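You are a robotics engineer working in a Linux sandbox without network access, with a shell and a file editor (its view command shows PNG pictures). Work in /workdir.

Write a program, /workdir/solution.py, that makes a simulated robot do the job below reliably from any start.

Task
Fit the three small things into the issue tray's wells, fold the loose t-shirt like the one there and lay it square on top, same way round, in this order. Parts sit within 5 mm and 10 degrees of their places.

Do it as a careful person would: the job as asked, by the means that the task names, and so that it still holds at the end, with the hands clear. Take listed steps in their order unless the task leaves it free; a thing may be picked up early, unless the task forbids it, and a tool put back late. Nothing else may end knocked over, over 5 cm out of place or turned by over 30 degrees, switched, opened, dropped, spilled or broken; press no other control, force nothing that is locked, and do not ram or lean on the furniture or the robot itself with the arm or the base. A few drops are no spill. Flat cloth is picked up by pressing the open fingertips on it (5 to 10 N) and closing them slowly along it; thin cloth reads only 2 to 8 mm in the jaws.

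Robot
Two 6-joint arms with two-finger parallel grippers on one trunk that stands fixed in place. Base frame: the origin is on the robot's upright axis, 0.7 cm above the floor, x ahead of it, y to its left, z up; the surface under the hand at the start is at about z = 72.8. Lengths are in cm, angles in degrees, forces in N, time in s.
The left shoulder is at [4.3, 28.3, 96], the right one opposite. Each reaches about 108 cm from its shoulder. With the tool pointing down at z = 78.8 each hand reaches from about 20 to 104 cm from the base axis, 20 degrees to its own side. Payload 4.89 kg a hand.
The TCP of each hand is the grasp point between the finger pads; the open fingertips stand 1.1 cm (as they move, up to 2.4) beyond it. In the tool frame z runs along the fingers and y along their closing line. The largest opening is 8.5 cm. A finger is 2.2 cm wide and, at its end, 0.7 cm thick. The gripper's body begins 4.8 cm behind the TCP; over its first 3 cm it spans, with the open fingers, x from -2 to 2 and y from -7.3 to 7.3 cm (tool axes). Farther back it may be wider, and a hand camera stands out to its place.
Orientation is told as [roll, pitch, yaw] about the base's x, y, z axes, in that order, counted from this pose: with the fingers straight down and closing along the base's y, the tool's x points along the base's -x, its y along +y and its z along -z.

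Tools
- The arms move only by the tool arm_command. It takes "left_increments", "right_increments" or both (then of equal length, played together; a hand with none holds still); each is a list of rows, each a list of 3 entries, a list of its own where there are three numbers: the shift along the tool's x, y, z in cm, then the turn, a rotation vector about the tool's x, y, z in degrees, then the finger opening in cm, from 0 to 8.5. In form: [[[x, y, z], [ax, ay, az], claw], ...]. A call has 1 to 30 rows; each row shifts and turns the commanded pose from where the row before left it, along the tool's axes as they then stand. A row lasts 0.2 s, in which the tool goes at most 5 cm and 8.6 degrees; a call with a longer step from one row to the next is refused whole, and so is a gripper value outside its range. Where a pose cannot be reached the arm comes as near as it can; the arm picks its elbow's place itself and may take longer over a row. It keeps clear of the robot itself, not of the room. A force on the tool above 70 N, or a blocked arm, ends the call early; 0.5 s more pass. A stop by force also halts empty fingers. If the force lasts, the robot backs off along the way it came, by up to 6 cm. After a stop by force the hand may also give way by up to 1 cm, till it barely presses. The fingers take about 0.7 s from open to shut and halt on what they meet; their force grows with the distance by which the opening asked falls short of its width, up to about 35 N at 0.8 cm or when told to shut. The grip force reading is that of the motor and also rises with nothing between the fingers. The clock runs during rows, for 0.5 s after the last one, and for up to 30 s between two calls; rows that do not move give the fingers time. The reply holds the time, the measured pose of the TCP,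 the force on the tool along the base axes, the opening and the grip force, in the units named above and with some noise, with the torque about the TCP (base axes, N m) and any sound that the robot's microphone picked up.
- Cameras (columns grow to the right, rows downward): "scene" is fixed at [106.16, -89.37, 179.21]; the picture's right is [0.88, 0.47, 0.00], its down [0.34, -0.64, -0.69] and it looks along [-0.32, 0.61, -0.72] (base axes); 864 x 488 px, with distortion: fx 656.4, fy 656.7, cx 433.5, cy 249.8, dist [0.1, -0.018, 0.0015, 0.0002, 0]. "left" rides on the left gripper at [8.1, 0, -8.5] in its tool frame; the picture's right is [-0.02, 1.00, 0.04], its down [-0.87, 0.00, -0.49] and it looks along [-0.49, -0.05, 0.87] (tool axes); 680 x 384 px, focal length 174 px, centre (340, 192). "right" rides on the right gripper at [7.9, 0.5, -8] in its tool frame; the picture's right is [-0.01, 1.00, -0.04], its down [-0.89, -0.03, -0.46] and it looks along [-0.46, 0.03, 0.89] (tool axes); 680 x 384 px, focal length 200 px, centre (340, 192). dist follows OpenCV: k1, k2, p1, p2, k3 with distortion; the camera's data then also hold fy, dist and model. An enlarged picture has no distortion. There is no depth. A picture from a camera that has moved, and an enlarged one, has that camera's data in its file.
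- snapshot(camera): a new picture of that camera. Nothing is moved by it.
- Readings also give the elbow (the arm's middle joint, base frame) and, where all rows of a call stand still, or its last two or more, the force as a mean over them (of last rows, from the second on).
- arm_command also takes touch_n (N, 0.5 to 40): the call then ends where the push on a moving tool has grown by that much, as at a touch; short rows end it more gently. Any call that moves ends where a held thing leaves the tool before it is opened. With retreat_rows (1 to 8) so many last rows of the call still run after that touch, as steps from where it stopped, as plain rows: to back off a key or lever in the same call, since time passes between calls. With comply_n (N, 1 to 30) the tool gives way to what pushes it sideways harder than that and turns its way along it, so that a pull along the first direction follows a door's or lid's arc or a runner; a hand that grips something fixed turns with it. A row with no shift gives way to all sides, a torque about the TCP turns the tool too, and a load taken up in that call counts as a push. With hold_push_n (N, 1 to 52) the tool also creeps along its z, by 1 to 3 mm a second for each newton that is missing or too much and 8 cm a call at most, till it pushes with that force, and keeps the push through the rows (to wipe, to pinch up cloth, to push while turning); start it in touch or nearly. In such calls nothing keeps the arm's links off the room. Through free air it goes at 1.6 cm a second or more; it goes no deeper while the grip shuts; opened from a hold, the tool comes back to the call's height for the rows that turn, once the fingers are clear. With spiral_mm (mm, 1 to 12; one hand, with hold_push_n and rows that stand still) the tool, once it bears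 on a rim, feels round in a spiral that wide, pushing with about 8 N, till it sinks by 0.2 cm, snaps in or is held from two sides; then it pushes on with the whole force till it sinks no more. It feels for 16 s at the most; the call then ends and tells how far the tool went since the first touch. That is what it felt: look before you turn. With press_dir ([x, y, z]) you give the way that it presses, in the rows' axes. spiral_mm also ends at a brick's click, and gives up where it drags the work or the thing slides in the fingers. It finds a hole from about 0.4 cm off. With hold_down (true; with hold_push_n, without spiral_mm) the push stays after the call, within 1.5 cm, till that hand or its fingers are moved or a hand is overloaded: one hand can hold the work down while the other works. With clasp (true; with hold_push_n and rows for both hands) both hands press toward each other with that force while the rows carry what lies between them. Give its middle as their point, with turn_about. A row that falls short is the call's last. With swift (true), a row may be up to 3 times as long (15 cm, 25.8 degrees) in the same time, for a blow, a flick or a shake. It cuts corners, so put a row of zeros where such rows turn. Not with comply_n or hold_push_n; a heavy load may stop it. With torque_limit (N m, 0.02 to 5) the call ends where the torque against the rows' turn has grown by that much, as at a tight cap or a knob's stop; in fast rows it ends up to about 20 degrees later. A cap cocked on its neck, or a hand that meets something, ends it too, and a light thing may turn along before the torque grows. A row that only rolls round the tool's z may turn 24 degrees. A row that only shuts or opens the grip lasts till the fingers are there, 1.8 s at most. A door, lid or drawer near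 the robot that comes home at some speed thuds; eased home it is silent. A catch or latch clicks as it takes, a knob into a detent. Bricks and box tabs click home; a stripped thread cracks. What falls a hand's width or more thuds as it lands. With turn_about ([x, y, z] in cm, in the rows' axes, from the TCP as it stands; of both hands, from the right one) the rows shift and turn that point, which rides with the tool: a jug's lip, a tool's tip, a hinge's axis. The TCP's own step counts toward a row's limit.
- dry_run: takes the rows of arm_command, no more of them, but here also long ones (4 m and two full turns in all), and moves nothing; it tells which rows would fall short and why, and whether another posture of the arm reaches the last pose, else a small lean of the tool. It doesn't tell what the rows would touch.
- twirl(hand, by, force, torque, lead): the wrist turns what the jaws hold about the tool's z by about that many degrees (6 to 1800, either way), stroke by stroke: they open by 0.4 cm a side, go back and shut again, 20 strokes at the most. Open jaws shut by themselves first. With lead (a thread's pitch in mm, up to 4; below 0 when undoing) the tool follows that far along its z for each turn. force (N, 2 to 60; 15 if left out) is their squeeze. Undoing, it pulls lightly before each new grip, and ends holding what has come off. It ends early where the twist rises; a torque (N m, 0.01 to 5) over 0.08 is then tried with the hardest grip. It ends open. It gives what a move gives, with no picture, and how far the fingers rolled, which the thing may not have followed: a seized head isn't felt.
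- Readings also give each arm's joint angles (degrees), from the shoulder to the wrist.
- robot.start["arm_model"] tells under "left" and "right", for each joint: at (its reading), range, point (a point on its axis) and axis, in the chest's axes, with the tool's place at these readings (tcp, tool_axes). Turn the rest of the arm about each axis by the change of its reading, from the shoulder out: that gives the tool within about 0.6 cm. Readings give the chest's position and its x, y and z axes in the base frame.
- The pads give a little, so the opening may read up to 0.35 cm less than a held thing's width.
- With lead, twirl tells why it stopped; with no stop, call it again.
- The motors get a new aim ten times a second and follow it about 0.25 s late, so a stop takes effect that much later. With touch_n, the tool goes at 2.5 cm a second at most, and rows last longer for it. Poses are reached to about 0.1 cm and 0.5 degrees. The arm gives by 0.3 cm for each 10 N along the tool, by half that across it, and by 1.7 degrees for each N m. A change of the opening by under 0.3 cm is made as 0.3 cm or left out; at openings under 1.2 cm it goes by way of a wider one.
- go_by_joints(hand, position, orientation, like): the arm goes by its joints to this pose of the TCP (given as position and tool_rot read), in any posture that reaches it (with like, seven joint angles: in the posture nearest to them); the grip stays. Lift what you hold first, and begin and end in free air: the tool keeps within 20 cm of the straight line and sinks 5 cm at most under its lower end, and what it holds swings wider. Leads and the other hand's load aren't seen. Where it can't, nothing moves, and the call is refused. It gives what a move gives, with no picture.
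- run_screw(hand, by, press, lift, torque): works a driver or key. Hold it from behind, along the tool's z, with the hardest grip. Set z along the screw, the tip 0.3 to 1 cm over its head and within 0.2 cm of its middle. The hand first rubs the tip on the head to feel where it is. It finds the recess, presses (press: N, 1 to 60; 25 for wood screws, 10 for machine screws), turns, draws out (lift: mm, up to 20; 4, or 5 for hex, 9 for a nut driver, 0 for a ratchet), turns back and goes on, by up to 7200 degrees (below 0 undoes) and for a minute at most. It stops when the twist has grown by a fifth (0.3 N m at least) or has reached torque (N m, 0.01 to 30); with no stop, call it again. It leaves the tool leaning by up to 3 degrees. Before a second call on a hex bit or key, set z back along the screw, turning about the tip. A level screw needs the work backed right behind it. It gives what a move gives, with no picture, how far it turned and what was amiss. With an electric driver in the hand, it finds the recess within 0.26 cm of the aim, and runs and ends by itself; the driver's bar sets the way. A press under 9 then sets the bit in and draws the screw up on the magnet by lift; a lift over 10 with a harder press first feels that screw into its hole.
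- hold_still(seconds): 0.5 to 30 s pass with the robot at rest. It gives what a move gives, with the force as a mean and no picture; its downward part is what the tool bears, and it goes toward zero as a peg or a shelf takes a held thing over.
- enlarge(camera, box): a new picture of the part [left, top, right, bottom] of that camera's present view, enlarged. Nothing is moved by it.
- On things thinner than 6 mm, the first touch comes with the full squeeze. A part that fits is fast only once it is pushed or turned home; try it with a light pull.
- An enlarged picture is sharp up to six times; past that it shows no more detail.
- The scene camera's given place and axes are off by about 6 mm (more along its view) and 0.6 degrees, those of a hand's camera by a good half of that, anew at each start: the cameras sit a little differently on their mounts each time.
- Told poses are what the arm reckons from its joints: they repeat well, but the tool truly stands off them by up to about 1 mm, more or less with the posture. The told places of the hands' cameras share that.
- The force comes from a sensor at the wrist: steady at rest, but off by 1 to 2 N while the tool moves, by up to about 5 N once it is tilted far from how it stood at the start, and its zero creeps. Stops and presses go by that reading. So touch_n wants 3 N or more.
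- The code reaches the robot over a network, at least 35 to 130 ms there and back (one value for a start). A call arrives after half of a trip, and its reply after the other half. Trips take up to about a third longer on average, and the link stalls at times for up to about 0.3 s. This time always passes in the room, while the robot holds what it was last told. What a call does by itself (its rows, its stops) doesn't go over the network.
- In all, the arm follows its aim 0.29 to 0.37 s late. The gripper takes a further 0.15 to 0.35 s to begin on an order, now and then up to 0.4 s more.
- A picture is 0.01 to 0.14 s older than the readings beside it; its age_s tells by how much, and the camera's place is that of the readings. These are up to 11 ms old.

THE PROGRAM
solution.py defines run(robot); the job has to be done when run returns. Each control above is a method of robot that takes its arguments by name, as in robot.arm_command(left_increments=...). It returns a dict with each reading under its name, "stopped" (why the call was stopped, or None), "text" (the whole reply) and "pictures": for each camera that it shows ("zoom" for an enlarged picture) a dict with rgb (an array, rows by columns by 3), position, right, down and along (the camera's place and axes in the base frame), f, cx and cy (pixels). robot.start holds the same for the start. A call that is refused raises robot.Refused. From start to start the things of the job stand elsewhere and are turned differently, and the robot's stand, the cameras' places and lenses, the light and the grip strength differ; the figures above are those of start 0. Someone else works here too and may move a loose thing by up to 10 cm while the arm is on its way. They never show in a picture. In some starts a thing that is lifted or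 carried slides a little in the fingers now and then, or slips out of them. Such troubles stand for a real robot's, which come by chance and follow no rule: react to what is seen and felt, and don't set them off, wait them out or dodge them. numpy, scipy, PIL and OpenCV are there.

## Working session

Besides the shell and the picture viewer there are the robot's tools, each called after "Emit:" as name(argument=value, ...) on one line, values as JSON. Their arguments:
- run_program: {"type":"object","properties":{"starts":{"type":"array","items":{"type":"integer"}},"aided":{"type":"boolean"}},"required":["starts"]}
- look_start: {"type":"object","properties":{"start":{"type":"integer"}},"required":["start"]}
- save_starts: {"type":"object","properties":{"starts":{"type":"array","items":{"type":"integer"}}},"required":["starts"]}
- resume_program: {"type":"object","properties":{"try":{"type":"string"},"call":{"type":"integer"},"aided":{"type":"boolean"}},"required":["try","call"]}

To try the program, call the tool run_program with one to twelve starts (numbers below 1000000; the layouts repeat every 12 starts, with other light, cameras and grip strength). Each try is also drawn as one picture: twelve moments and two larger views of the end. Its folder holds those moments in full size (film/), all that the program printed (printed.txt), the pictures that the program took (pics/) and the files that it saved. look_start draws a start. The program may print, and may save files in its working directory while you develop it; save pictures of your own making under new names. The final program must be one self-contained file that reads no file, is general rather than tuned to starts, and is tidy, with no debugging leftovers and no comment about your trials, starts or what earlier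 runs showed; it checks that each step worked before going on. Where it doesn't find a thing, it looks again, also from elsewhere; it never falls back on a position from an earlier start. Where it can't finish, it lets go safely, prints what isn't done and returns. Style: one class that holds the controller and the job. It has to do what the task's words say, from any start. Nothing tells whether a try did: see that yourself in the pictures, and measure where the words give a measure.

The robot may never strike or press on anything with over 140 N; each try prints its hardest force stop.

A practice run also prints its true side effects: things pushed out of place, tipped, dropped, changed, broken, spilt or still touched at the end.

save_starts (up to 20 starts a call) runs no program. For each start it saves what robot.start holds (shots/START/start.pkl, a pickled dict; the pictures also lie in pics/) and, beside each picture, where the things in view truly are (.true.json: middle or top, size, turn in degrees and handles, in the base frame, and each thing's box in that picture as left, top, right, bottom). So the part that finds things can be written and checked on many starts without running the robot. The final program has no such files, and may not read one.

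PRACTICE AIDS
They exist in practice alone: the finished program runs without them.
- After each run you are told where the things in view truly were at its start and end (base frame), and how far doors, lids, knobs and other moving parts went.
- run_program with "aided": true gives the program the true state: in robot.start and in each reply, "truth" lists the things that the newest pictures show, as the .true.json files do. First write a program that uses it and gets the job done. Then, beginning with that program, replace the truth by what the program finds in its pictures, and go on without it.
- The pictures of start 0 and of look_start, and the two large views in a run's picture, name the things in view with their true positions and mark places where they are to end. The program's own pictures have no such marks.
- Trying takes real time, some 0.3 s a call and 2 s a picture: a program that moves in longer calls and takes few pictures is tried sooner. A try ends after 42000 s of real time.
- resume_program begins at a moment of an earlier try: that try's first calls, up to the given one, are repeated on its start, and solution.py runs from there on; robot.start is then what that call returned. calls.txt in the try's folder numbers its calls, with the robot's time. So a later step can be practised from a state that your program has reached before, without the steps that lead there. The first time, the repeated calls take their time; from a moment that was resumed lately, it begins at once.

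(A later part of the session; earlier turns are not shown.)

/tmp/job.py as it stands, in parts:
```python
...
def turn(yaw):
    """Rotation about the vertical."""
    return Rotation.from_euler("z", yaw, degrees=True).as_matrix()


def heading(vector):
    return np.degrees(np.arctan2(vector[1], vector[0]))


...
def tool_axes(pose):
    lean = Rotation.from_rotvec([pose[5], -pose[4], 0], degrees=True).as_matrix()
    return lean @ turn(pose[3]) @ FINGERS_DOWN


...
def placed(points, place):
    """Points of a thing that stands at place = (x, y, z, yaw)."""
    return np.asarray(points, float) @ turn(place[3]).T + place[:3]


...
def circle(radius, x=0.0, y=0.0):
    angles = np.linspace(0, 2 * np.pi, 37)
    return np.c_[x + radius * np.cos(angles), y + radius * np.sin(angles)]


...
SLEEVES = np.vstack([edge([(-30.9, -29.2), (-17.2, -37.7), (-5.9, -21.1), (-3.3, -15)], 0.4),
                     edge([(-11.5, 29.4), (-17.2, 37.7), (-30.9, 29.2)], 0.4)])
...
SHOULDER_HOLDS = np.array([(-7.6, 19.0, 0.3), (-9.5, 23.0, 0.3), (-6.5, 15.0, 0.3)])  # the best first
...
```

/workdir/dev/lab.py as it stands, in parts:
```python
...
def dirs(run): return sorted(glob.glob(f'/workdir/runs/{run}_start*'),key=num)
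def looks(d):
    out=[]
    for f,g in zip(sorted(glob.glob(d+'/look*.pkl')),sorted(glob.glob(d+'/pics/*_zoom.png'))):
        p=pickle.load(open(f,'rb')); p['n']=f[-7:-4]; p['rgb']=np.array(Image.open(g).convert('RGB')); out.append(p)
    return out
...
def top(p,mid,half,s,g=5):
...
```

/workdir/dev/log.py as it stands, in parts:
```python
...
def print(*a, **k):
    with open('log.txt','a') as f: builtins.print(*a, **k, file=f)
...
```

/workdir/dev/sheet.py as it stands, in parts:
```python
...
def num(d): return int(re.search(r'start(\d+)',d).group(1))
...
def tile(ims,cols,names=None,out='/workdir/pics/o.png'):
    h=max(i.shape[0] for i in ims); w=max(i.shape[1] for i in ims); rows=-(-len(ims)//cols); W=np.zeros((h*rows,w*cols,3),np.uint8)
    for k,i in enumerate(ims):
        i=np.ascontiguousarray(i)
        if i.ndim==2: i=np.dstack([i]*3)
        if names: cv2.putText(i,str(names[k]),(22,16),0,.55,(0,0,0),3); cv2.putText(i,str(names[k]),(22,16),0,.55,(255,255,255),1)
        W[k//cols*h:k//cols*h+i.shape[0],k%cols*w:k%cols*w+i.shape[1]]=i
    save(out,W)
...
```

```bash
cd /workdir && cat > /tmp/a.py <<'E'
import sys; sys.path.insert(0,'/workdir/dev')
from lab import *
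rows=[]
for r in('013','015'):
  for d in dirs(r):
    L=open(d+'/log.txt').read().split('\n')
    f=[l for l in L if l.startswith('FIND_SHIRT')][0]; T=eval(f.split('true ')[1]); oc=np.array(T['oc']); neck=np.array(T['neck'])
    k=[i for i,l in enumerate(L) if 'pinch n=' in l][0]; l=L[k]; p=np.array(eval(re.search(r'l (\[[^]]*\])',l).group(1))); w=float(re.search(r' w([0-9.]+)',l).group(1))
    dt=float(re.search(r't=([0-9.]+)',l).group(1))-float(re.search(r't=([0-9.]+)',L[k-1]).group(1))
    tip=p[:3]+2.4*tool_axes(np.r_[p,0])[:,2]; a=heading(oc[3]-oc[2])-90
    rows.append([int(r),num(d),*((tip-neck)@turn(a))[:2],*((tip-oc[0])@turn(heading(oc[0]-oc[1])-90))[:2],np.hypot(*p[4:6]),dt,w])
rows=np.array(rows); print(rows[rows[:,5].argsort()].round(2))
p=[p for p in looks('runs/015_start16') if 'find_shirt' in p['who']][0]
im=top(p,(3,62,.3),(17,32),16,5)
c=np.array([10.9,49.1,0,-22]); 
for q in placed(SHOULDER_HOLDS,c): cv2.circle(im,(int((94-q[1])*16),int((20-q[0])*16)),4,(255,0,0),-1)
for q in placed(np.vstack([SLEEVES[:,:3],SLEEVES[:,:3]*(1,-1,1)]),c): cv2.circle(im,(int((94-q[1])*16),int((20-q[0])*16)),1,(255,0,255),-1)
tile([im],1)
E
python3 /tmp/a.py
```

```text
[[ 13.    45.    -4.72  18.81  -5.03 -17.37  25.24   8.4    0.33]
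 [ 13.    49.    -5.05  18.69  -5.32 -17.33  12.37   8.4    0.32]
 [ 15.    45.    -4.98  18.93  -5.22 -17.28  24.33   3.7    0.36]
 [ 15.    58.    -5.33  18.8   -5.43 -17.25  16.75   8.4    0.83]
 [ 15.    43.    -5.02  18.91  -5.13 -17.18  18.42   8.7    0.49]
 [ 13.    43.    -5.18  18.88  -5.45 -17.17  17.08   8.7    0.3 ]
 [ 13.    80.    -5.24  19.    -5.48 -17.11  20.12   9.2    0.34]
 [ 13.    78.    -5.17  18.96  -5.34 -17.08  18.2    8.6    0.36]
 [ 13.    58.    -5.38  18.99  -5.41 -17.06  17.39   8.6    0.36]
 [ 15.    80.    -5.06  19.17  -5.18 -17.04  21.71   8.6    0.34]
 [ 15.    39.    -5.44  18.93  -5.7  -17.03  20.17   8.7    0.89]
 [ 15.    49.    -5.16  18.96  -5.37 -17.03  12.13   8.1    0.72]
 [ 15.    83.    -5.14  19.06  -5.26 -17.01   7.08   8.5    0.79]
 [ 13.    83.    -5.31  18.98  -5.49 -17.01   6.44   8.5    0.4 ]
 [ 15.    77.    -5.01  19.25  -5.01 -17.    25.35   8.7    0.72]
 [ 13.    39.    -4.97  19.23  -5.04 -16.93  21.6    8.6    0.35]
 [ 13.    77.    -5.22  19.27  -5.18 -16.91  25.33   8.1    0.36]
 [ 13.    38.    -4.91  19.28  -4.96 -16.89  25.05   8.3    0.33]
 [ 15.    12.    -5.37  19.11  -5.52 -16.88  20.33   3.9    0.4 ]
 [ 15.    38.    -4.83  19.31  -4.85 -16.86  25.44   4.5    0.36]
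 [ 13.    16.    -4.96  19.28  -5.11 -16.83  15.76   7.9    0.35]
 [ 15.    16.    -4.98  19.29  -5.12 -16.81  15.28   8.3    0.8 ]
 [ 15.    78.    -5.16  19.29  -5.23 -16.78  18.52   8.8    0.75]
 [ 13.    12.    -5.42  19.2   -5.53 -16.72  20.32   8.1    0.65]]
```

View /workdir/pics/o.png

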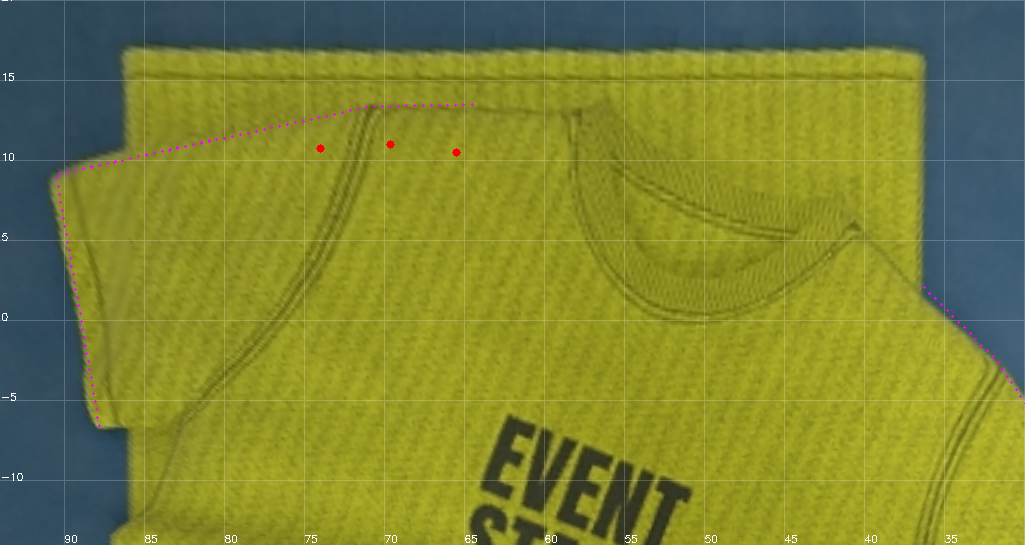

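```bash
cd /workdir; ls; ls dev src; wc -l src/*; cat src/a_head.py
```

```text
dev
pics
runs
shots
solution.py
src
start0
dev:
base.py
c1.py
c2.py
c3.py
cl.py
cv.py
e1.py
e2.py
e3.py
e4.py
e5.py
e6.py
ed.py
fake.py
fake2.py
k3.py
lab.py
lg.py
lg.sh
log.py
mk.sh
refit.py
sc.py
sheet.py
sm.py
util.py

src:
a_head.py
a_vision.py
a_world.py
b_ctrl.py
c_tray.py
d_small.py
e_shirt.py
f_run.py
   60 src/a_head.py
  113 src/a_vision.py
   50 src/a_world.py
  197 src/b_ctrl.py
   56 src/c_tray.py
  131 src/d_small.py
  167 src/e_shirt.py
   29 src/f_run.py
  803 total
"""Kit out the issue tray: seat three small things, then fold the t-shirt onto its pile.

Lengths are in cm and angles in degrees. Once the tray is found, everything is told in the
table frame: its origin is on the table under the tray's middle, x runs from the wells to
the collar of the folded shirt, y to the left and z up.

A hand's pose is the vector (x, y, z, yaw, lean towards x, lean towards y, opening).
"""
import cv2
import numpy as np
from scipy import ndimage
from scipy.optimize import least_squares
from scipy.spatial.transform import Rotation

HANDS = ("left", "right")
SIDE = {"left": 1, "right": -1}
UP = np.array([0.0, 0.0, 1.0])
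FINGERS_DOWN = np.diag([-1.0, 1.0, -1.0])
OPEN = 8.5
ROW_TIME, ROW_TURN, CALL_ROWS = 0.2, 8.0, 30
CLEAR_SIGHT = np.array([-0.19, 0.0, 0.98])  # middle of the view past the fingers, in tool axes


def turn(yaw):
    """Rotation about the vertical."""
    return Rotation.from_euler("z", yaw, degrees=True).as_matrix()


def heading(vector):
    return np.degrees(np.arctan2(vector[1], vector[0]))


def wrap(angle, period=360.0):
    return (angle + period / 2) % period - period / 2


def tool_axes(pose):
    lean = Rotation.from_rotvec([pose[5], -pose[4], 0], degrees=True).as_matrix()
    return lean @ turn(pose[3]) @ FINGERS_DOWN


def changed(pose, shift=(0, 0, 0), opening=None):
    """A copy of the pose, shifted and with another opening."""
    return np.r_[pose[:3] + shift, pose[3:6], pose[6] if opening is None else opening]


def tip_pose(tip, yaw, lean, opening):
    """The pose that has the lowest edge of the fingertips at `tip`."""
    pose = np.r_[tip, yaw, lean, opening].astype(float)
    length = 2.4 - 5.7 * (0.9945 - np.sqrt(1 - ((opening / 2 - 0.6) / 5.7) ** 2))
    fingers = tool_axes(pose)[:, 2]
    return changed(pose, 1.1 * np.hypot(*fingers[:2]) * UP - length * fingers)


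def project(picture, points):
    """Pixel (column, row) of points in a picture."""
    local = (np.asarray(points) - picture["place"]) @ picture["axes"]
    return picture["f"] * local[..., :2] / np.maximum(local[..., 2:], 1e-3) + picture["centre"]
```

```bash
cd /workdir; cat src/e_shirt.py
```

```text
    # ------------------------------------------------------------------ the t-shirt

    def pinch(self, spots, yaw, openings, sheets):
        """Pinch up so many sheets with each hand, at the first of its spots where that works.

        Leaves a hold (x, y, z, yaw, lean) for each hand in self.held and gives the openings used.
        """
        fewest, most = SHEETS[sheets]
        spoilt = dict.fromkeys(HANDS, 0)
        hands, holds = HANDS, {}
        for _ in range(6):
            poses = {}
            for hand in hands:
                tip = spots[hand][spoilt[hand] % len(spots[hand])]
                poses[hand] = self.grasp_pose(hand, tip + 0.5 * UP, yaw, openings[hand])
                holds[hand] = np.r_[tip, yaw, poses[hand][4:6] @ turn(yaw)[:2, 0]]
            self.go({hand: self.within_reach(hand, changed(poses[hand], 6 * UP)) for hand in hands})
            self.go(poses)
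            closing = np.r_[1, 1, 1, np.linspace(1, 0, sheets + 3)]
            self.send(hands, [[changed(self.pose(hand), opening=openings[hand] * part) for hand in hands]
                              for part in closing], hold_push_n=7.0)
            hands = [hand for hand in HANDS if not fewest <= self.width(hand) <= most]
            if not hands:
                self.held = np.array([holds[hand] for hand in HANDS])
                return openings
            for hand in hands:
                spoilt[hand] += self.width(hand) > most
                openings = {**openings, hand: openings[hand] + (-0.7 if self.width(hand) > most else 0.4)}
            self.let_go(hands, 3.0, 4)
        self.let_go(HANDS, 3.0)
        raise RuntimeError("the t-shirt could not be pinched up")

    def cloth_pose(self, hand, hold):
        """The pose for a hold (x, y, z, yaw, lean), leaning further out if the arm's reach needs it."""
        wanted = hold[4] * turn(hold[3])[:2, 0]
        utmost = self.outward(hand, hold)[:2] * np.interp(hold[2], (4, 16, 50), (50, 65, 80))
        return self.least_leaning(
            hand, lambda part: tip_pose(hold[:3], hold[3], wanted + (utmost - wanted) * part / 50, 0), 50)

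    def carry(self, *route, speed):
        """Take the pinched cloth through pairs of holds, and see that both hands still have it."""
        goals = []
        for holds in route:
            rows = np.ceil(np.linalg.norm((holds - self.held)[:, :3], axis=1).max() / (speed * ROW_TIME))
            for step in np.linspace(self.held, holds, max(1, int(rows)) + 1)[1:]:
                goals.append({hand: self.cloth_pose(hand, hold) for hand, hold in zip(HANDS, step)})
            self.held = holds
        self.go(*goals)
        if min(self.width(hand) for hand in HANDS) < 0.1:
            raise RuntimeError("the t-shirt slipped from the fingers")

    def shirt_picture(self, middle, attempt):
        return self.look(middle + (-3 * attempt, 0, 0), (24 + 4 * attempt, 40), 48 + 4 * attempt, 10 * attempt)

    def find_shirt(self):
        """The places of the loose shirt's collar and hem."""
        for attempt in range(3):
            picture = self.shirt_picture(np.array([-3.0, 56.0, 0.0]), attempt)
            image = yellowness(picture)
            middle = np.array([10.0, 56.0, 0.0])
            collar, score = match_outline(picture, image, SLEEVES, middle, (18, 22), np.arange(-45, 46), 0.3)
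            hem, hem_score = match_outline(picture, image, HEM, middle, (18, 22), np.arange(-20, 21), 0.3)
            if score > 0.3 and hem_score > 0.4:
                return collar, hem
        raise RuntimeError("the loose t-shirt was not found")

    @staticmethod
    def cloth_map(picture, middle, half_size):
        """Points of the largest piece of yellow cloth, and the middle of the print on it (or None)."""
        grid = level_grid(middle, half_size, 0.2)
        yellow = sample(picture, yellowness(picture), grid)
        light = sample(picture, sum(colours(picture)[:2]), grid)
        cloth = ndimage.binary_fill_holes(yellow > 0.6 * np.percentile(yellow, 85))
        pieces, _ = ndimage.label(ndimage.binary_opening(cloth, iterations=2))
        cloth = pieces == 1 + np.bincount(pieces.ravel(), minlength=2)[1:].argmax()
        ink = ndimage.binary_erosion(cloth, iterations=4) & (light < 0.6 * ndimage.grey_closing(light, 13))
        density = ndimage.uniform_filter(ink.astype(float), (56, 64))
        if density.max() < 0.2:
            return grid[cloth], None
        near = (abs(grid - grid[np.unravel_index(density.argmax(), density.shape)]) < (6.5, 7.5, 1)).all(2)
        return grid[cloth], np.percentile(grid[ink & near], (2, 98), axis=0).mean(0)

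    def find_doubled_shirt(self):
        """The places of the collar and the hem, and the fold's x, when the shirt lies doubled straight."""
        middle = np.array([-13.0, 62.0, 0.7])
        for attempt in range(3):
            picture = self.shirt_picture(middle, attempt)
            cloth, logo = self.cloth_map(picture, middle, (26, 38))
            hem, score = match_outline(picture, yellowness(picture), HEM, middle + (17, 0, -0.7), (10, 12),
                                       np.arange(-12, 12.1, 0.5), 0.3)
            if logo is not None and score > 0.25:
                fold = np.percentile(cloth[abs(cloth[:, 1] - logo[1] + PILE_HALF) < 3, 0], 0.3)
                return np.array([logo[0] + PRINT_TO_COLLAR, logo[1], 0, 0]), hem, fold
        raise RuntimeError("the t-shirt does not lie doubled with its print up")

    def straighten(self, collar, hem):
        """Lift the upper half by its shoulders, draw the shirt out and lay that half square on the lower."""
        spots = {hand: placed(SHOULDER_HOLDS * (1, SIDE[hand], 1), collar) for hand in HANDS}
        openings = {hand: 3.5 if abs(spots[hand][0, 1] - hem[1]) < 26 else 4.5 for hand in HANDS}
        openings = self.pinch(spots, collar[3], openings, 2)
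        shoulders = (self.held[:, :3] - collar[:3]) @ turn(collar[3])
        shoulders[:, 1] -= [SIDE[hand] * (openings[hand] / 2 - 1) for hand in HANDS]
        leans = np.minimum(self.held[:, 4] + 12, 34)

        def holds(x, z, lean):
            return np.c_[shoulders * (1, 1, 0) + (x, hem[1] + 0.5, z), np.zeros(2), lean * leans]

        self.carry(self.held * (1, 1, 1, 0.7, 1) + (-9, 4, 16, 0, 0), holds(-12.5, 26, 0), speed=20)
        self.carry(holds(-31.5, 22, 0), speed=20)
        self.carry(holds(-17.5, 24, 0.5), holds(-3, 14, 1), holds(7, 2, 1), speed=18)
        self.held = None
        self.let_go(HANDS, 3.5)

    def double_shirt(self):
        """Fold the shirt in half, shoulders on hem. Gives the collar's place and the fold's x."""
        collar, hem = self.find_shirt()
        for _ in range(2):
            self.straighten(collar, hem)
            self.park_left()
            collar, hem, fold = self.find_doubled_shirt()
            if abs(collar[0] - fold - PILE_FAR + PILE_NEAR) < 2.2 and -1 < collar[0] - hem[0] < 3.5:
                break
        return collar, fold

    def fold_onto_pile(self, collar, fold, pile):
        """Lift the doubled shirt along one side's crease and lay it on the pile in thirds, front up."""
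        crease = collar[1] - PILE_HALF - 0.5
        near, far = fold + 2.5, collar[0] - 5.6
        spots = {"left": np.array([(near, crease, 0.6)]), "right": np.array([(far, crease, 0.6)])}
        self.pinch(spots, 0, dict.fromkeys(HANDS, 6.0), 4)
        span = far - near + 0.5
        target = (PILE_NEAR + PILE_FAR) / 2 + far - (fold + collar[0]) / 2 + 0.8

        def holds(x, y, z, place):
            return np.c_[placed([(x - span, y, z), (x, y, z)], place), [(place[3], 0)] * 2]

        self.carry(holds(far, crease + 4, 25, np.zeros(4)), holds(far - 1, crease - 6, 52, np.zeros(4)), speed=21)
        for stroke in LAYING:
            self.carry(*(holds(target, y, z, pile) for y, z in stroke), speed=15)
        self.held = None
        self.let_go(HANDS, 4)

    def lies_neatly(self, pile):
        """Whether the shirt's edges and print are where the pile's were."""
        middle = placed((4, 0, 4), pile)
        cloth, logo = self.cloth_map(self.look(middle, (24, 22), 44), middle, (26, 22))
        if logo is None:
            return False
        cloth, logo = ((points - pile[:3]) @ turn(pile[3]) for points in (cloth, logo))
        edges = np.percentile(cloth[:, :2], (0.1, 99.9), axis=0)
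        misses = edges - [(PILE_NEAR, -PILE_HALF), (PILE_FAR, PILE_HALF)]
        return abs(misses).max() < 2.5 and abs(logo[:2] - (PILE_FAR - PRINT_TO_COLLAR, 0)).max() < 2.5

    def stack_shirt(self):
        collar, fold = self.double_shirt()
        self.slide_tray(TRAY_DRAWN, 3.0)
        for search in (4, 9):
            pile = self.find_pile(self.tray[:3], (search, search), self.tray[3] + np.arange(-6, 6.1, 0.5))
            if pile is not None:
                break
        else:
            raise RuntimeError("the pile was not found")
        self.fold_onto_pile(collar, fold, pile)
        self.park_left()
        if self.lies_neatly(pile):
            self.undone.remove(SHIRT_UNDONE)
```

```bash
cd /workdir; cat src/b_ctrl.py; cat src/c_tray.py; cat src/f_run.py
```

```text
class IssueTrayJob:
    def __init__(self, robot):
        self.robot = robot
        self.reply = robot.start
        self.origin, self.axes = np.zeros(3), np.eye(3)
        self.opening = {hand: min(OPEN, self.reply[hand + "_grip_width"]) for hand in HANDS}
        self.undone = [f"the {name} is not in its well" for name in THINGS] + [SHIRT_UNDONE]
        self.tray = np.zeros(4)
        self.held = None
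        self.camera_error = np.zeros(6)
        picture, pose = self.read_picture(robot.start["pictures"]["right"]), self.pose("right")
        self.camera = dict(picture, place=(picture["place"] - pose[:3]) @ tool_axes(pose),
                           axes=tool_axes(pose).T @ picture["axes"])

    # ------------------------------------------------------------------ arms

    def pose(self, hand):
        """The measured pose of a hand, with the opening last asked for."""
        place = (np.array(self.reply[hand + "_position"]) - self.origin) @ self.axes
        axes = self.axes.T @ Rotation.from_euler("xyz", self.reply[hand + "_tool_rot"], degrees=True).as_matrix()
        fingers = -axes[:, 2]
        aside = max(np.hypot(*fingers[:2]), 1e-9)
        lean = fingers[:2] / aside * np.degrees(np.arctan2(aside, -fingers[2]))
        yaw = heading(Rotation.from_rotvec([-lean[1], lean[0], 0], degrees=True).apply(axes[:, 0]))
        joints = self.reply[hand + "_joint angles"]
        wound = SIDE[hand] * (joints[6] - joints[0]) - heading(self.axes[:, 0])
        return np.r_[place, wound + wrap(yaw - wound), lean, self.opening[hand]]

    def width(self, hand):
        return self.reply[hand + "_grip_width"]

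    def shoulder(self, hand):
        return (np.array([6.0, 42.0 * SIDE[hand], 96.0]) - self.origin) @ self.axes

    def spare_reach(self, hand, pose):
        """By how much the arm could still stretch at this pose."""
        fingers = tool_axes(pose)[:, 2]
        wrist = pose[:3] - 24.2 * fingers - self.shoulder(hand)
        distance = max(np.hypot(*wrist[:2]), 13.5)
        offset = np.degrees(np.arcsin(13.4 / distance)) * SIDE[hand]
        ahead, across, _ = turn(heading(wrist) + offset).T
        link = np.cross(fingers, across)
        joint = wrist - 10 * link / np.linalg.norm(link)
        return 81.7 - np.hypot(joint @ ahead, joint[2])

    def outward(self, hand, point):
        """The level direction from the shoulder to a point."""
        return turn(heading(point[:3] - self.shoulder(hand)))[:, 0]

    def least_leaning(self, hand, pose_for, most):
        """Of the poses pose_for(lean), the most upright that the arm reaches with ease."""
        poses = []
        for lean in np.arange(0.0, most + 0.1):
            pose = pose_for(lean)
            poses.append((self.spare_reach(hand, pose), lean, pose))
            if poses[-1][0] > 2.0:
                break
        return max(poses)[2]

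    def within_reach(self, hand, pose):
        """The pose, drawn towards the shoulder as far as the arm needs."""
        for _ in range(200):
            if self.spare_reach(hand, pose) > 1.5:
                break
            pose = changed(pose, -0.25 * self.outward(hand, pose))
        return pose

    def send(self, hands, path, **options):
        """Play a list of poses (one row for each hand) as one call, from where the hands are."""
        for index, hand in enumerate(hands):
            poses = [self.pose(hand)] + [step[index] for step in path]
            rows = []
            for before, after in zip(poses, poses[1:]):
                axes = tool_axes(before)
                spin = Rotation.from_matrix(axes.T @ tool_axes(after)).as_rotvec(degrees=True)
                rows.append([((after[:3] - before[:3]) @ axes).tolist(), spin.tolist(),
                             float(np.clip(after[6], 0, OPEN))])
            options[hand + "_increments"] = rows
            self.opening[hand] = rows[-1][2]
        self.reply = self.robot.arm_command(**options)

    def move(self, *goals, speed=22.0, **options):
        """Go through goals ({hand: pose}) in straight lines. True if the last one was reached."""
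        hands = list(goals[0])
        ahead = [np.array([goal[hand] for hand in hands]) for goal in goals]
        setbacks = 0
        while ahead and setbacks < 3:
            path = [np.array([self.pose(hand) for hand in hands])]
            for goal in ahead:
                step = goal - path[-1]
                rows = max(np.linalg.norm(step[:, :3], axis=1).max() / (speed * ROW_TIME),
                           (abs(step[:, 3]) + np.hypot(step[:, 4], step[:, 5])).max() / ROW_TURN)
                step[:, 6] = 0
                path += list(np.linspace(goal - step, goal, max(1, int(np.ceil(rows - 0.1))) + 1)[1:])
            sent, ahead = np.array(path[1:CALL_ROWS + 1]), path[CALL_ROWS + 1:]
            self.send(hands, sent, **options)
            if self.reply["stopped"]:
                return False
            misses = np.linalg.norm(sent[:, :, :3] - [self.pose(hand)[:3] for hand in hands], axis=2).max(1)
            if misses[-1] > 1.5:
                setbacks += 1
                ahead = list(sent[min(misses.argmin() + 2, len(sent) - 1):]) + ahead
        return not ahead

    def go(self, *goals, **options):
        """A move through free air, which has to work."""
        if not self.move(*goals, **options):
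            raise RuntimeError(f"an arm did not get to its place ({self.reply['stopped'] or 'out of reach'})")

    def lower(self, hand, pose):
        """Go down to a pose, feeling the last of the way. Gives the height still missing."""
        if self.pose(hand)[2] > pose[2] + 3:
            self.move({hand: changed(pose, 3 * UP)})
        self.move({hand: pose}, speed=2.0, touch_n=5.0)
        return self.pose(hand)[2] - pose[2]

    def rise(self, hands, height):
        self.move({hand: self.within_reach(hand, changed(self.pose(hand), height * UP)) for hand in hands})

    def grip(self, hands, opening):
        self.send(hands, [[changed(self.pose(hand), opening=opening) for hand in hands]])

    def let_go(self, hands, opening, height=13.0):
        self.grip(hands, opening)
        self.rise(hands, height)

    def grasp_pose(self, hand, tip, yaw, opening, lean=0.0):
        """A pose whose closing line is level: the hand leans only along its yaw."""
        along = turn(yaw)[:, 0]
        along = along[:2] * np.sign(along @ self.outward(hand, tip))
        return self.least_leaning(hand, lambda more: tip_pose(tip, yaw, (lean + more) * along, opening), 36 - lean)

    def park_left(self):
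        """Take the left hand out of the right one's way."""
        self.go({"left": np.r_[self.shoulder("left") + (48, 16, 14), 0, 0, 0, OPEN]})

    # ------------------------------------------------------------------ the right hand's camera

    def read_picture(self, raw):
        """A picture with its camera told in the table frame."""
        picture = dict(rgb=np.ascontiguousarray(raw["rgb"]), f=raw["f"], tool=tool_axes(self.pose("right")),
                       centre=np.array([raw["cx"], raw["cy"]]) - 0.5,
                       place=(np.array(raw["position"]) - self.origin) @ self.axes,
                       axes=self.axes.T @ np.array([raw["right"], raw["down"], raw["along"]]).T)
        return self.remounted(picture, self.camera_error)

    @staticmethod
    def remounted(picture, error):
        """The picture with its camera shifted and turned on the gripper by `error`."""
        spin = Rotation.from_rotvec(picture["tool"] @ error[3:], degrees=True).as_matrix()
        return dict(picture, place=picture["place"] + picture["tool"] @ error[:3], axes=spin @ picture["axes"])

    def viewpoint(self, target, distance, yaw=0.0, lean=(0.0, 0.0)):
        """The pose from which the camera has a clear view of the target."""
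        def pose_for(more):
            pose = np.r_[target, yaw, lean + more * self.outward("right", target)[:2], OPEN]
            return changed(pose, -tool_axes(pose) @ (self.camera["place"] + distance * CLEAR_SIGHT))

        return self.within_reach("right", self.least_leaning("right", pose_for, 35))

    def picture_of(self, middle, half_size):
        """An enlarged picture of a level rectangle."""
        pose = self.pose("right")
        corners = middle + np.c_[2 * rectangle(*half_size), np.zeros(5)]
        pixels = project(self.camera, (corners - pose[:3]) @ tool_axes(pose))
        size = np.array(self.camera["rgb"].shape[1::-1])
        low = np.clip(pixels.min(0), 0, size - 60)
        high = np.clip(pixels.max(0), low + 60, size)
        reply = self.robot.enlarge(camera="right", box=[int(side) for side in (*low, *high)])
        return self.read_picture(reply["pictures"]["zoom"])

    def look(self, middle, half_size, distance, yaw=0.0, lean=(0.0, 0.0)):
        self.go({"right": self.viewpoint(middle, distance, yaw, lean)})
        return self.picture_of(middle, half_size)

    def fit(self, pictures, shade, outline, guess, search, yaws, least, calibrate=False):
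        """Place of an outline seen in several pictures (and the camera's error), or None if they disagree."""
        found = []
        for picture in pictures:
            image = shade(picture)
            place, score = match_outline(picture, image, outline, guess[:3], search, yaws, 0.12)
            if score < least:
                return None
            found.append(edge_pixels(picture, image, outline, place, 0.35))
            yaws = [yaw for yaw in yaws if abs(wrap(yaw - place[3])) < 15]

        def misses(change):
            error = change[4:] * calibrate
            parts = [edge_misses(self.remounted(picture, error), pixels, outline, place + change[:4])
                     for picture, pixels in zip(pictures, found)]
            return np.r_[np.concatenate(parts) / 0.05, change[3] / 3, change[4:] / 0.35]

        result = least_squares(misses, least_squares(misses, np.zeros(10), loss="soft_l1").x, loss="cauchy")
        if np.mean(abs(result.fun) < 3) < 0.6:
            return None
        return np.r_[place + result.x[:4], result.x[4:]] if calibrate else place + result.x[:4]

    # ------------------------------------------------------------------ the tray

    def find_pile(self, spot, search, yaws):
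        """The tray's place as the folded shirt in it tells, or None."""
        picture = self.look(spot + (4, 0, 0), np.add(search, 18), 48)
        step = 0.2 if max(search) < 10 else 0.4
        place, score = match_outline(picture, yellowness(picture), PILE, spot, search, yaws, step)
        return place if score > 0.4 else None

    def survey(self):
        """Find the tray, set the table frame on it and learn how the right camera sits."""
        self.rise(HANDS, 8)
        self.park_left()
        for y in (-44, -20, -64, -44):
            rough = self.find_pile(np.array([85.0, y, 73.3]), (16, 20), np.arange(-36, 37, 1.5))
            if rough is None:
                continue
            deck = placed((-21.5, 0, DECK), rough)
            views = ((32, 0, 0), (27, -70, 0), (22, 0, 25), (24, 0, -20), (27, 70, 0))
            pictures = [self.look(deck, (7, 17), distance, rough[3] + yaw, (lean, 0)) for distance, yaw, lean in views]
            fitted = self.fit(pictures, paleness, WELLS, rough, (5, 5), rough[3] + np.arange(-5, 6), 0.35, True)
            if fitted is not None:
                self.origin, self.axes, self.camera_error = fitted[:3], turn(fitted[3]), fitted[4:]
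                return
        raise RuntimeError("the tray was not found")

    def find_tray(self):
        """Bring the tray's place up to date."""
        for search, distance in ((3, 40), (12, 52)):
            picture = self.look(placed((-12, 0, DECK), self.tray), np.add((20, 18), search), distance)
            yaws = self.tray[3] + np.arange(-2 * search, 2 * search + 1)
            place = self.fit([picture], greenness, TRAY, self.tray, (search, search), yaws, 0.45)
            if place is not None:
                self.tray = place * (1, 1, 0, 1)
                return
        raise RuntimeError("the tray was not found again")

    def slide_tray(self, goal, tolerance):
        """Slide the tray by its rim till its wells are this near to where the goal has them."""
        for _ in range(3):
            miss = placed(WELLS[:, :3], goal) - placed(WELLS[:, :3], self.tray)
            if np.linalg.norm(miss, axis=1).max() < tolerance:
                return
            hold = tip_pose(placed(RIM_HOLD, self.tray), self.tray[3], (0, 0), 2.6)
            self.go({"right": changed(hold, 12 * UP)})
            if self.lower("right", hold) < 0.5:
                self.grip(["right"], 0)
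                if 0.2 < self.width("right") < 0.8:
                    way = placed(RIM_HOLD, goal) - placed(RIM_HOLD, self.tray)
                    pose = changed(self.pose("right"), way * (1 + 0.3 / max(np.linalg.norm(way), 0.3)))
                    pose[3] += goal[3] - self.tray[3]
                    self.move({"right": pose}, speed=6.0)
                    self.tray = goal + np.r_[(self.pose("right") - pose)[:2], 0, 0]
            self.let_go(["right"], 2.2)
            self.find_tray()

    # ------------------------------------------------------------------ the job

    def tidy_up(self):
        """Put down whatever is still held, slide the tray back and take the hands clear."""
        if self.held is not None:
            self.held = None
            self.move({hand: self.cloth_pose(hand, np.r_[self.pose(hand)[:2], 8, 0, 0]) for hand in HANDS}, speed=12.0)
            self.let_go(HANDS, 4)
        self.park_left()
        self.slide_tray(np.zeros(4), 0.3)
        self.go({"right": self.viewpoint(np.array([-8.0, 0.0, 0.0]), 45)})

    def work(self):
        self.survey()
        for name in THINGS:
            self.seat(name)
        self.stack_shirt()

    def run(self):
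        for part in (self.work, self.tidy_up):
            try:
                part()
            except (RuntimeError, self.robot.Refused) as trouble:
                print("Stopped:", trouble)
        print("Not done: " + "; ".join(self.undone) if self.undone else "The job is done.")


def run(robot):
    IssueTrayJob(robot).run()
```

```bash
cd /workdir; cat src/a_vision.py src/a_world.py; cat src/d_small.py
```

```text
def on_level(picture, pixels, height):
    """The points at this height that pixels show."""
    rays = np.c_[(pixels - picture["centre"]) / picture["f"], np.ones(len(pixels))] @ picture["axes"].T
    return picture["place"] + rays * ((height - picture["place"][2]) / rays[:, 2])[:, None]


def sample(picture, image, points):
    """Values of an image, which belongs to the picture, at a grid of points."""
    pixels = project(picture, points).astype(np.float32)
    return cv2.remap(image, pixels[..., 0], pixels[..., 1], cv2.INTER_LINEAR, borderMode=cv2.BORDER_REPLICATE)


def level_grid(middle, half_size, step):
    x, y = (np.arange(-round(half / step), round(half / step) + 1) * step for half in half_size)
    return np.stack(np.meshgrid(x, y, [0.0], indexing="ij"), -1)[:, :, 0] + middle


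def placed(points, place):
    """Points of a thing that stands at place = (x, y, z, yaw)."""
    return np.asarray(points, float) @ turn(place[3]).T + place[:3]


def settled(place):
    """A measured place, put down on the table if it is that near to it."""
    return place * (1, 1, place[2] > 0.35, 1)


def edge(corners, height=0.0, step=0.5):
    """An outline: points along a run of corners, each with the normal to its left."""
    runs = []
    for start, end in zip(np.array(corners[:-1], float), np.array(corners[1:], float)):
        length = np.linalg.norm(end - start)
        count = max(1, round(length / step))
        along = (end - start) / length
        runs += [[*(start + along * length * (k + 0.5) / count), height, -along[1], along[0], 0] for k in range(count)]
    return np.array(runs)


def circle(radius, x=0.0, y=0.0):
    angles = np.linspace(0, 2 * np.pi, 37)
    return np.c_[x + radius * np.cos(angles), y + radius * np.sin(angles)]


def rectangle(length, width, x=0.0, y=0.0):
    return np.array([[1, -1], [1, 1], [-1, 1], [-1, -1], [1, -1]]) * [length / 2, width / 2] + [x, y]


def match_outline(picture, image, outline, middle, search, yaws, step):
    """Place (x, y, z, yaw) where the image rises best along an outline's normals, and a score up to 1."""
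    shapes = [outline.reshape(-1, 2, 3) @ turn(yaw).T for yaw in yaws]
    half = np.ceil(np.abs(np.vstack(shapes)[:, 0, :2]).max(0) / step).astype(int)
    grid = level_grid(middle + UP * outline[0, 2], half * step + search, step)
    level = cv2.GaussianBlur(sample(picture, image, grid), (0, 0), 1.2)
    slope = np.dstack(np.gradient(level))
    slope /= np.linalg.norm(slope, axis=2, keepdims=True) + 0.02
    best = (-1.0, None)
    for yaw, shape in zip(yaws, shapes):
        stencil = np.zeros((*(2 * half + 1), 2), np.float32)
        np.add.at(stencil, tuple((np.round(shape[:, 0, :2] / step).astype(int) + half).T), shape[:, 1, :2])
        scores = cv2.matchTemplate(slope, stencil, cv2.TM_CCORR) / len(outline)
        if scores.max() > best[0]:
            spot = grid[tuple(np.unravel_index(scores.argmax(), scores.shape) + half)]
            best = (scores.max(), np.r_[spot[:2], middle[2], yaw])
    return best[::-1]


def edge_pixels(picture, image, outline, place, span):
    """For each point of a placed outline, the pixel near it where the image rises most."""
    points, normals = placed(outline[:, :3], place), outline[:, 3:] @ turn(place[3]).T
    offsets = np.linspace(-span, span, 41)
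    profiles = sample(picture, image, points[:, None] + offsets[:, None] * normals[:, None])
    rise = ndimage.gaussian_filter1d(profiles, 2.5, axis=1, order=1)
    return project(picture, points + offsets[rise.argmax(1), None] * normals)


def edge_misses(picture, pixels, outline, place):
    points, normals = placed(outline[:, :3], place), outline[:, 3:] @ turn(place[3]).T
    return ((on_level(picture, pixels, points[:, 2]) - points) * normals).sum(1)


def colours(picture):
    return cv2.split(cv2.GaussianBlur(picture["rgb"].astype(np.float32), (0, 0), 0.8))


def paleness(picture):
    _, green, blue = colours(picture)
    return (green + blue) / 120


def greenness(picture):
    red, green, blue = colours(picture)
    return 3 * np.maximum(green - np.maximum(red, blue), 0) / (red + green + blue + 30)


def yellowness(picture):
    red, green, blue = colours(picture)
    return (np.minimum(red, green) - blue) / (red + green + blue + 30)


def orangeness(picture):
    red, green, _ = colours(picture)
    return np.maximum(red - 1.25 * green, 0) / 100


def redness(picture):
    red, green, _ = colours(picture)
    return np.maximum(red - 1.7 * green, 0) / 100


def whiteness(picture):
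    return np.log(np.min(colours(picture), axis=0) + 100)


# The tray, about its middle.
TRAY_HALF = np.array([26.5, 17.5])
DECK, WELL_FLOOR = 1.45, 0.6
RIM_HOLD = np.array([-13.0, 17.25, 0.9])
TRAY_DRAWN = np.array([-11.5, 13.5, 0.0, 0.0])  # where both hands reach all of the pile
TRAY = np.vstack([edge([(-17, 17.5), (-26.5, 17.5), (-26.5, -17.5), (-17, -17.5)], DECK),
                  edge([(-16, -17.5), (8, -17.5)], 2.2, 1.0), edge([(8, 17.5), (-16, 17.5)], 2.2, 1.0)])
WELLS = np.vstack([edge(corners[::-1], DECK) for corners in
                   (circle(2.0, -21.5, -11), circle(2.95, -21.5, -1), rectangle(5.5, 8, -21.5, 10))])
PILE_NEAR, PILE_FAR, PILE_HALF = -13.1, 21.0, 13.5
PILE = edge([(PILE_NEAR, -PILE_HALF), (18.7, -PILE_HALF), (19.2, -9), (PILE_FAR, -7.2), (19.6, -3), (19.6, 3),
             (PILE_FAR, 7.2), (19.2, 9), (18.7, PILE_HALF), (PILE_NEAR, PILE_HALF), (PILE_NEAR, -PILE_HALF)], 1.9)

# The small things: the place of the well, the width gripped, the fingertips' height over the
# foot, and what shows from above.
THINGS = {
    "torch": dict(
        well=(-21.5, -11), width=2.7, tips=5.0, round=True,
        shade=redness, yaws=[0.0], outline=edge(circle(0.67)[::-1], 9.1)),
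    "log book": dict(
        well=(-21.5, 10), width=5.0, tips=0.65, round=False,
        shade=whiteness, yaws=np.arange(-180, 180, 5.0),
        outline=np.vstack([edge(rectangle(6.92, 5, 0.29), 1.8, 0.4), edge([(-1.78, 0.3), (-1.78, 1.2)], 1.8, 0.1),
                           edge([(2.48, 1.05), (2.48, 0.45)], 1.8, 0.1)])),
    "earpiece case": dict(
        well=(-21.5, -1), width=5.4, tips=0.8, round=True,
        shade=orangeness, yaws=np.arange(-180, 0, 3.0),
        outline=np.vstack([edge(circle(2.7), 2.1), edge(rectangle(3, 0.42)[::-1], 2.3, 0.35)])),
}
FALLEN_TORCH = dict(
    THINGS["torch"], tips=0.4, round=False, yaws=np.arange(-180, 180, 5.0),
    outline=edge([(-3.7, 1.3), (-3.7, -1.3), (2.1, -1.3), (3.3, -1.8), (5.3, -1.8), (5.3, 1.8), (3.3, 1.8),
                  (2.1, 1.3), (-3.7, 1.3)], 1.6))
FALLEN_FOOT = np.array([5.3, 0.0, 1.85])
SEARCH_SPOTS = [(3, 26), (-18, 68), (-18, 36), (-14, 0), (10, 0), (5, 55), (-15, 88)]

# The loose shirt: its shoulders and sleeves about the point between the collar's tips, and
# its hem about the hem's middle.
SLEEVES = np.vstack([edge([(-30.9, -29.2), (-17.2, -37.7), (-5.9, -21.1), (-3.3, -15)], 0.4),
                     edge([(-11.5, 29.4), (-17.2, 37.7), (-30.9, 29.2)], 0.4)])
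HEM = edge([(-5, -24.7), (0, -24.7), (0, 24.7), (-5, 24.7)], 0.3)
PRINT_TO_COLLAR = 24.2
SHOULDER_HOLDS = np.array([(-7.6, 19.0, 0.3), (-9.5, 23.0, 0.3), (-6.5, 15.0, 0.3)])  # the best first
# The fingertips' (y, z) over the pile: bring the hanging shirt, lay its free side, lay the front over that.
LAYING = ([(10, 55), (-7.5, 54), (-7.5, 54), (-7.5, 54)], [(-1.2, 45), (15.3, 27.5)],
          [(2.8, 19.5), (-6.2, 11), (-10.8, 5.5)])
SHEETS = {2: (0.25, 0.5), 4: (0.63, 1.3)}  # what the jaws read with so many sheets pinched
SHIRT_UNDONE = "the t-shirt is not folded neatly onto the pile"


    # ------------------------------------------------------------------ the small things

    def inspect(self, thing, guess):
        """The place of a thing near the guess, from two close views, or None."""
        top = thing["outline"][0, 2]
        for _ in range(2):
            facing = heading(self.outward("right", guess))
            pictures = [self.look(guess[:3] + top * UP, (7, 7), 26 - top, facing, lean * turn(facing)[:2, 1])
                        for lean in (12, -12)]
            place = self.fit(pictures, thing["shade"], thing["outline"], guess, (3, 3), thing["yaws"], 0.55)
            if place is None or not -0.8 < place[2] < 3.5:
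                return None
            if np.linalg.norm(place[:2] - guess[:2]) < 2:
                return place
            guess = place
        return None

    def still_at(self, thing, place):
        """Whether the camera, from where it is, sees the thing at its place."""
        picture = self.picture_of(place[:3] + thing["outline"][0, 2] * UP, (6, 6))
        seen, score = match_outline(picture, thing["shade"](picture), thing["outline"], place[:3], (2, 2),
                                    place[3:], 0.12)
        return score > 0.4 and np.linalg.norm(seen[:2] - place[:2]) < 0.7

    def find(self, name, last_seen, distance=40):
        """Search the table, beginning where the thing was last. Gives (how it lies, place) or None."""
        for spot in last_seen + SEARCH_SPOTS:
            spot = np.r_[spot[:2], 0.0]
            picture = self.look(spot, (17, 22), distance, heading(self.outward("right", spot)) / 2)
            for thing in [THINGS[name]] + [FALLEN_TORCH] * (name == "torch"):
                image = thing["shade"](picture)
                matches = [match_outline(picture, image, thing["outline"], spot + height * UP, (15, 20),
                                         thing["yaws"], 0.2) for height in (0, 1.8)]
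                place, score = max(matches, key=lambda match: match[1] - 0.05 * match[0][2])
                place = self.inspect(thing, place) if score > 0.6 else None
                if place is not None:
                    return thing, place
        return None

    def grasp_yaw(self, thing, place):
        """A yaw from which the fingers can close on the thing, clear of the tray's rim."""
        facing = heading(self.outward("right", place))
        if not thing["round"]:
            return facing + wrap(place[3] - facing, 180)

        def room(yaw):
            fingers = placed([(x, y * (thing["width"] / 2 + 2), 0) for x in (-1.1, 1.1) for y in (-1, 1)],
                             np.r_[place[:3], yaw])
            return min(0.5, abs((abs(fingers[:, :2]) - TRAY_HALF).max(1).min()))

        return max(facing + np.array([0, 30, -30, 60, -60]), key=room)

    def grasp(self, thing, place, lean=0.0):
        """Close the right hand on a thing, unless it has been moved. True if it is between the fingers."""
        tip = settled(place)[:3] + thing["tips"] * UP
        pose = self.grasp_pose("right", tip, self.grasp_yaw(thing, place), thing["width"], lean)
        pose[6] = min(OPEN, thing["width"] + 2.4)
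        self.go({"right": self.within_reach("right", changed(pose, 9 * UP))})
        if self.still_at(thing, place) and self.lower("right", pose) < 0.4:
            self.grip(["right"], thing["width"] - 1)
            if self.holds(thing):
                return True
        self.let_go(["right"], pose[6])
        return False

    def holds(self, thing):
        return abs(self.width("right") - thing["width"]) < 0.5

    def turn_torch(self, place):
        """Lay the fallen torch down again with its head away from the arm."""
        if self.grasp(FALLEN_TORCH, place):
            down = self.pose("right")
            spin = np.clip(wrap(heading(self.outward("right", place)) - place[3]), -100, 100)
            turned = np.r_[down[:3], down[3] + spin, turn(spin)[:2, :2] @ down[4:6], down[6]]
            turned = self.within_reach("right", turned)
            if self.move({"right": changed(down, 4 * UP)}, {"right": changed(turned, 4 * UP)}):
                self.lower("right", turned)
            self.let_go(["right"], FALLEN_TORCH["width"] + 2)

    def well(self, thing):
        """The place where a thing belongs, with its lettering square to the tray."""
        return np.r_[placed((*thing["well"], WELL_FLOOR), self.tray), self.tray[3] - 90]

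    def seating_pose(self, thing, place):
        """The pose that stands the thing, just grasped at this place, in its well."""
        picked, well = self.pose("right"), self.well(thing)
        foot = placed(FALLEN_FOOT * (thing is FALLEN_TORCH), settled(place))
        foot = (foot - picked[:3]) @ tool_axes(picked) * (1, 0, 1)
        if thing is FALLEN_TORCH:
            pose = np.r_[well[:3], 0, np.hypot(*picked[4:6]) - 93, 0, picked[6]]
        else:
            spin = wrap(well[3] - place[3], 180) * (thing is not THINGS["torch"])
            pose = np.r_[well[:2], max(WELL_FLOOR, DECK - thing["tips"]), picked[3] + spin,
                         turn(spin)[:2, :2] @ picked[4:6], picked[6]]
        return changed(pose, 0.05 * UP - tool_axes(pose) @ foot)

    def bring_to_well(self, thing, place):
        """Lift the grasped thing, lower it into its well, feeling for that if need be, and let go."""
        seated = self.seating_pose(thing, place)
        lifted = self.within_reach("right", changed(self.pose("right"), (11 if thing is FALLEN_TORCH else 5) * UP))
        if self.move({"right": lifted}, {"right": changed(seated, 4.5 * UP)}, speed=16.0) and self.holds(thing):
            if self.lower("right", seated) > 0.5 and self.holds(thing):
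                down = (-UP @ tool_axes(seated)).tolist()
                self.send(["right"], [[self.pose("right")]] * 2, hold_push_n=5.0, spiral_mm=5.0, press_dir=down)
        self.let_go(["right"], thing["width"] + 1.4)

    def is_seated(self, thing, place):
        if place is None or thing is FALLEN_TORCH:
            return False
        miss = place - self.well(thing)
        return np.hypot(*miss[:2]) < 0.48 and miss[2] < 0.33 and (thing["round"] or abs(wrap(miss[3], 180)) < 8)

    def seat(self, name):
        """Get a thing into its well, going after it if it is moved or slips."""
        upright, last_seen = THINGS[name], []
        for _ in range(7):
            thing, place = self.find(name, last_seen) or self.find(name, [], 48) or (None, None)
            if thing is None:
                return
            last_seen = [place]
            if thing is FALLEN_TORCH and abs(wrap(place[3] - heading(self.outward("right", place)))) > 60:
                self.turn_torch(place)
            elif not self.is_seated(thing, place) and self.grasp(thing, place, 30.0 * (thing is FALLEN_TORCH)):
                self.bring_to_well(thing, place)
                last_seen = [self.pose("right"), place]
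                thing, place = upright, self.inspect(upright, self.well(upright))
                if not self.is_seated(thing, place):
                    self.find_tray()
            if self.is_seated(thing, place):
                self.undone.remove(f"the {name} is not in its well")
                return
```

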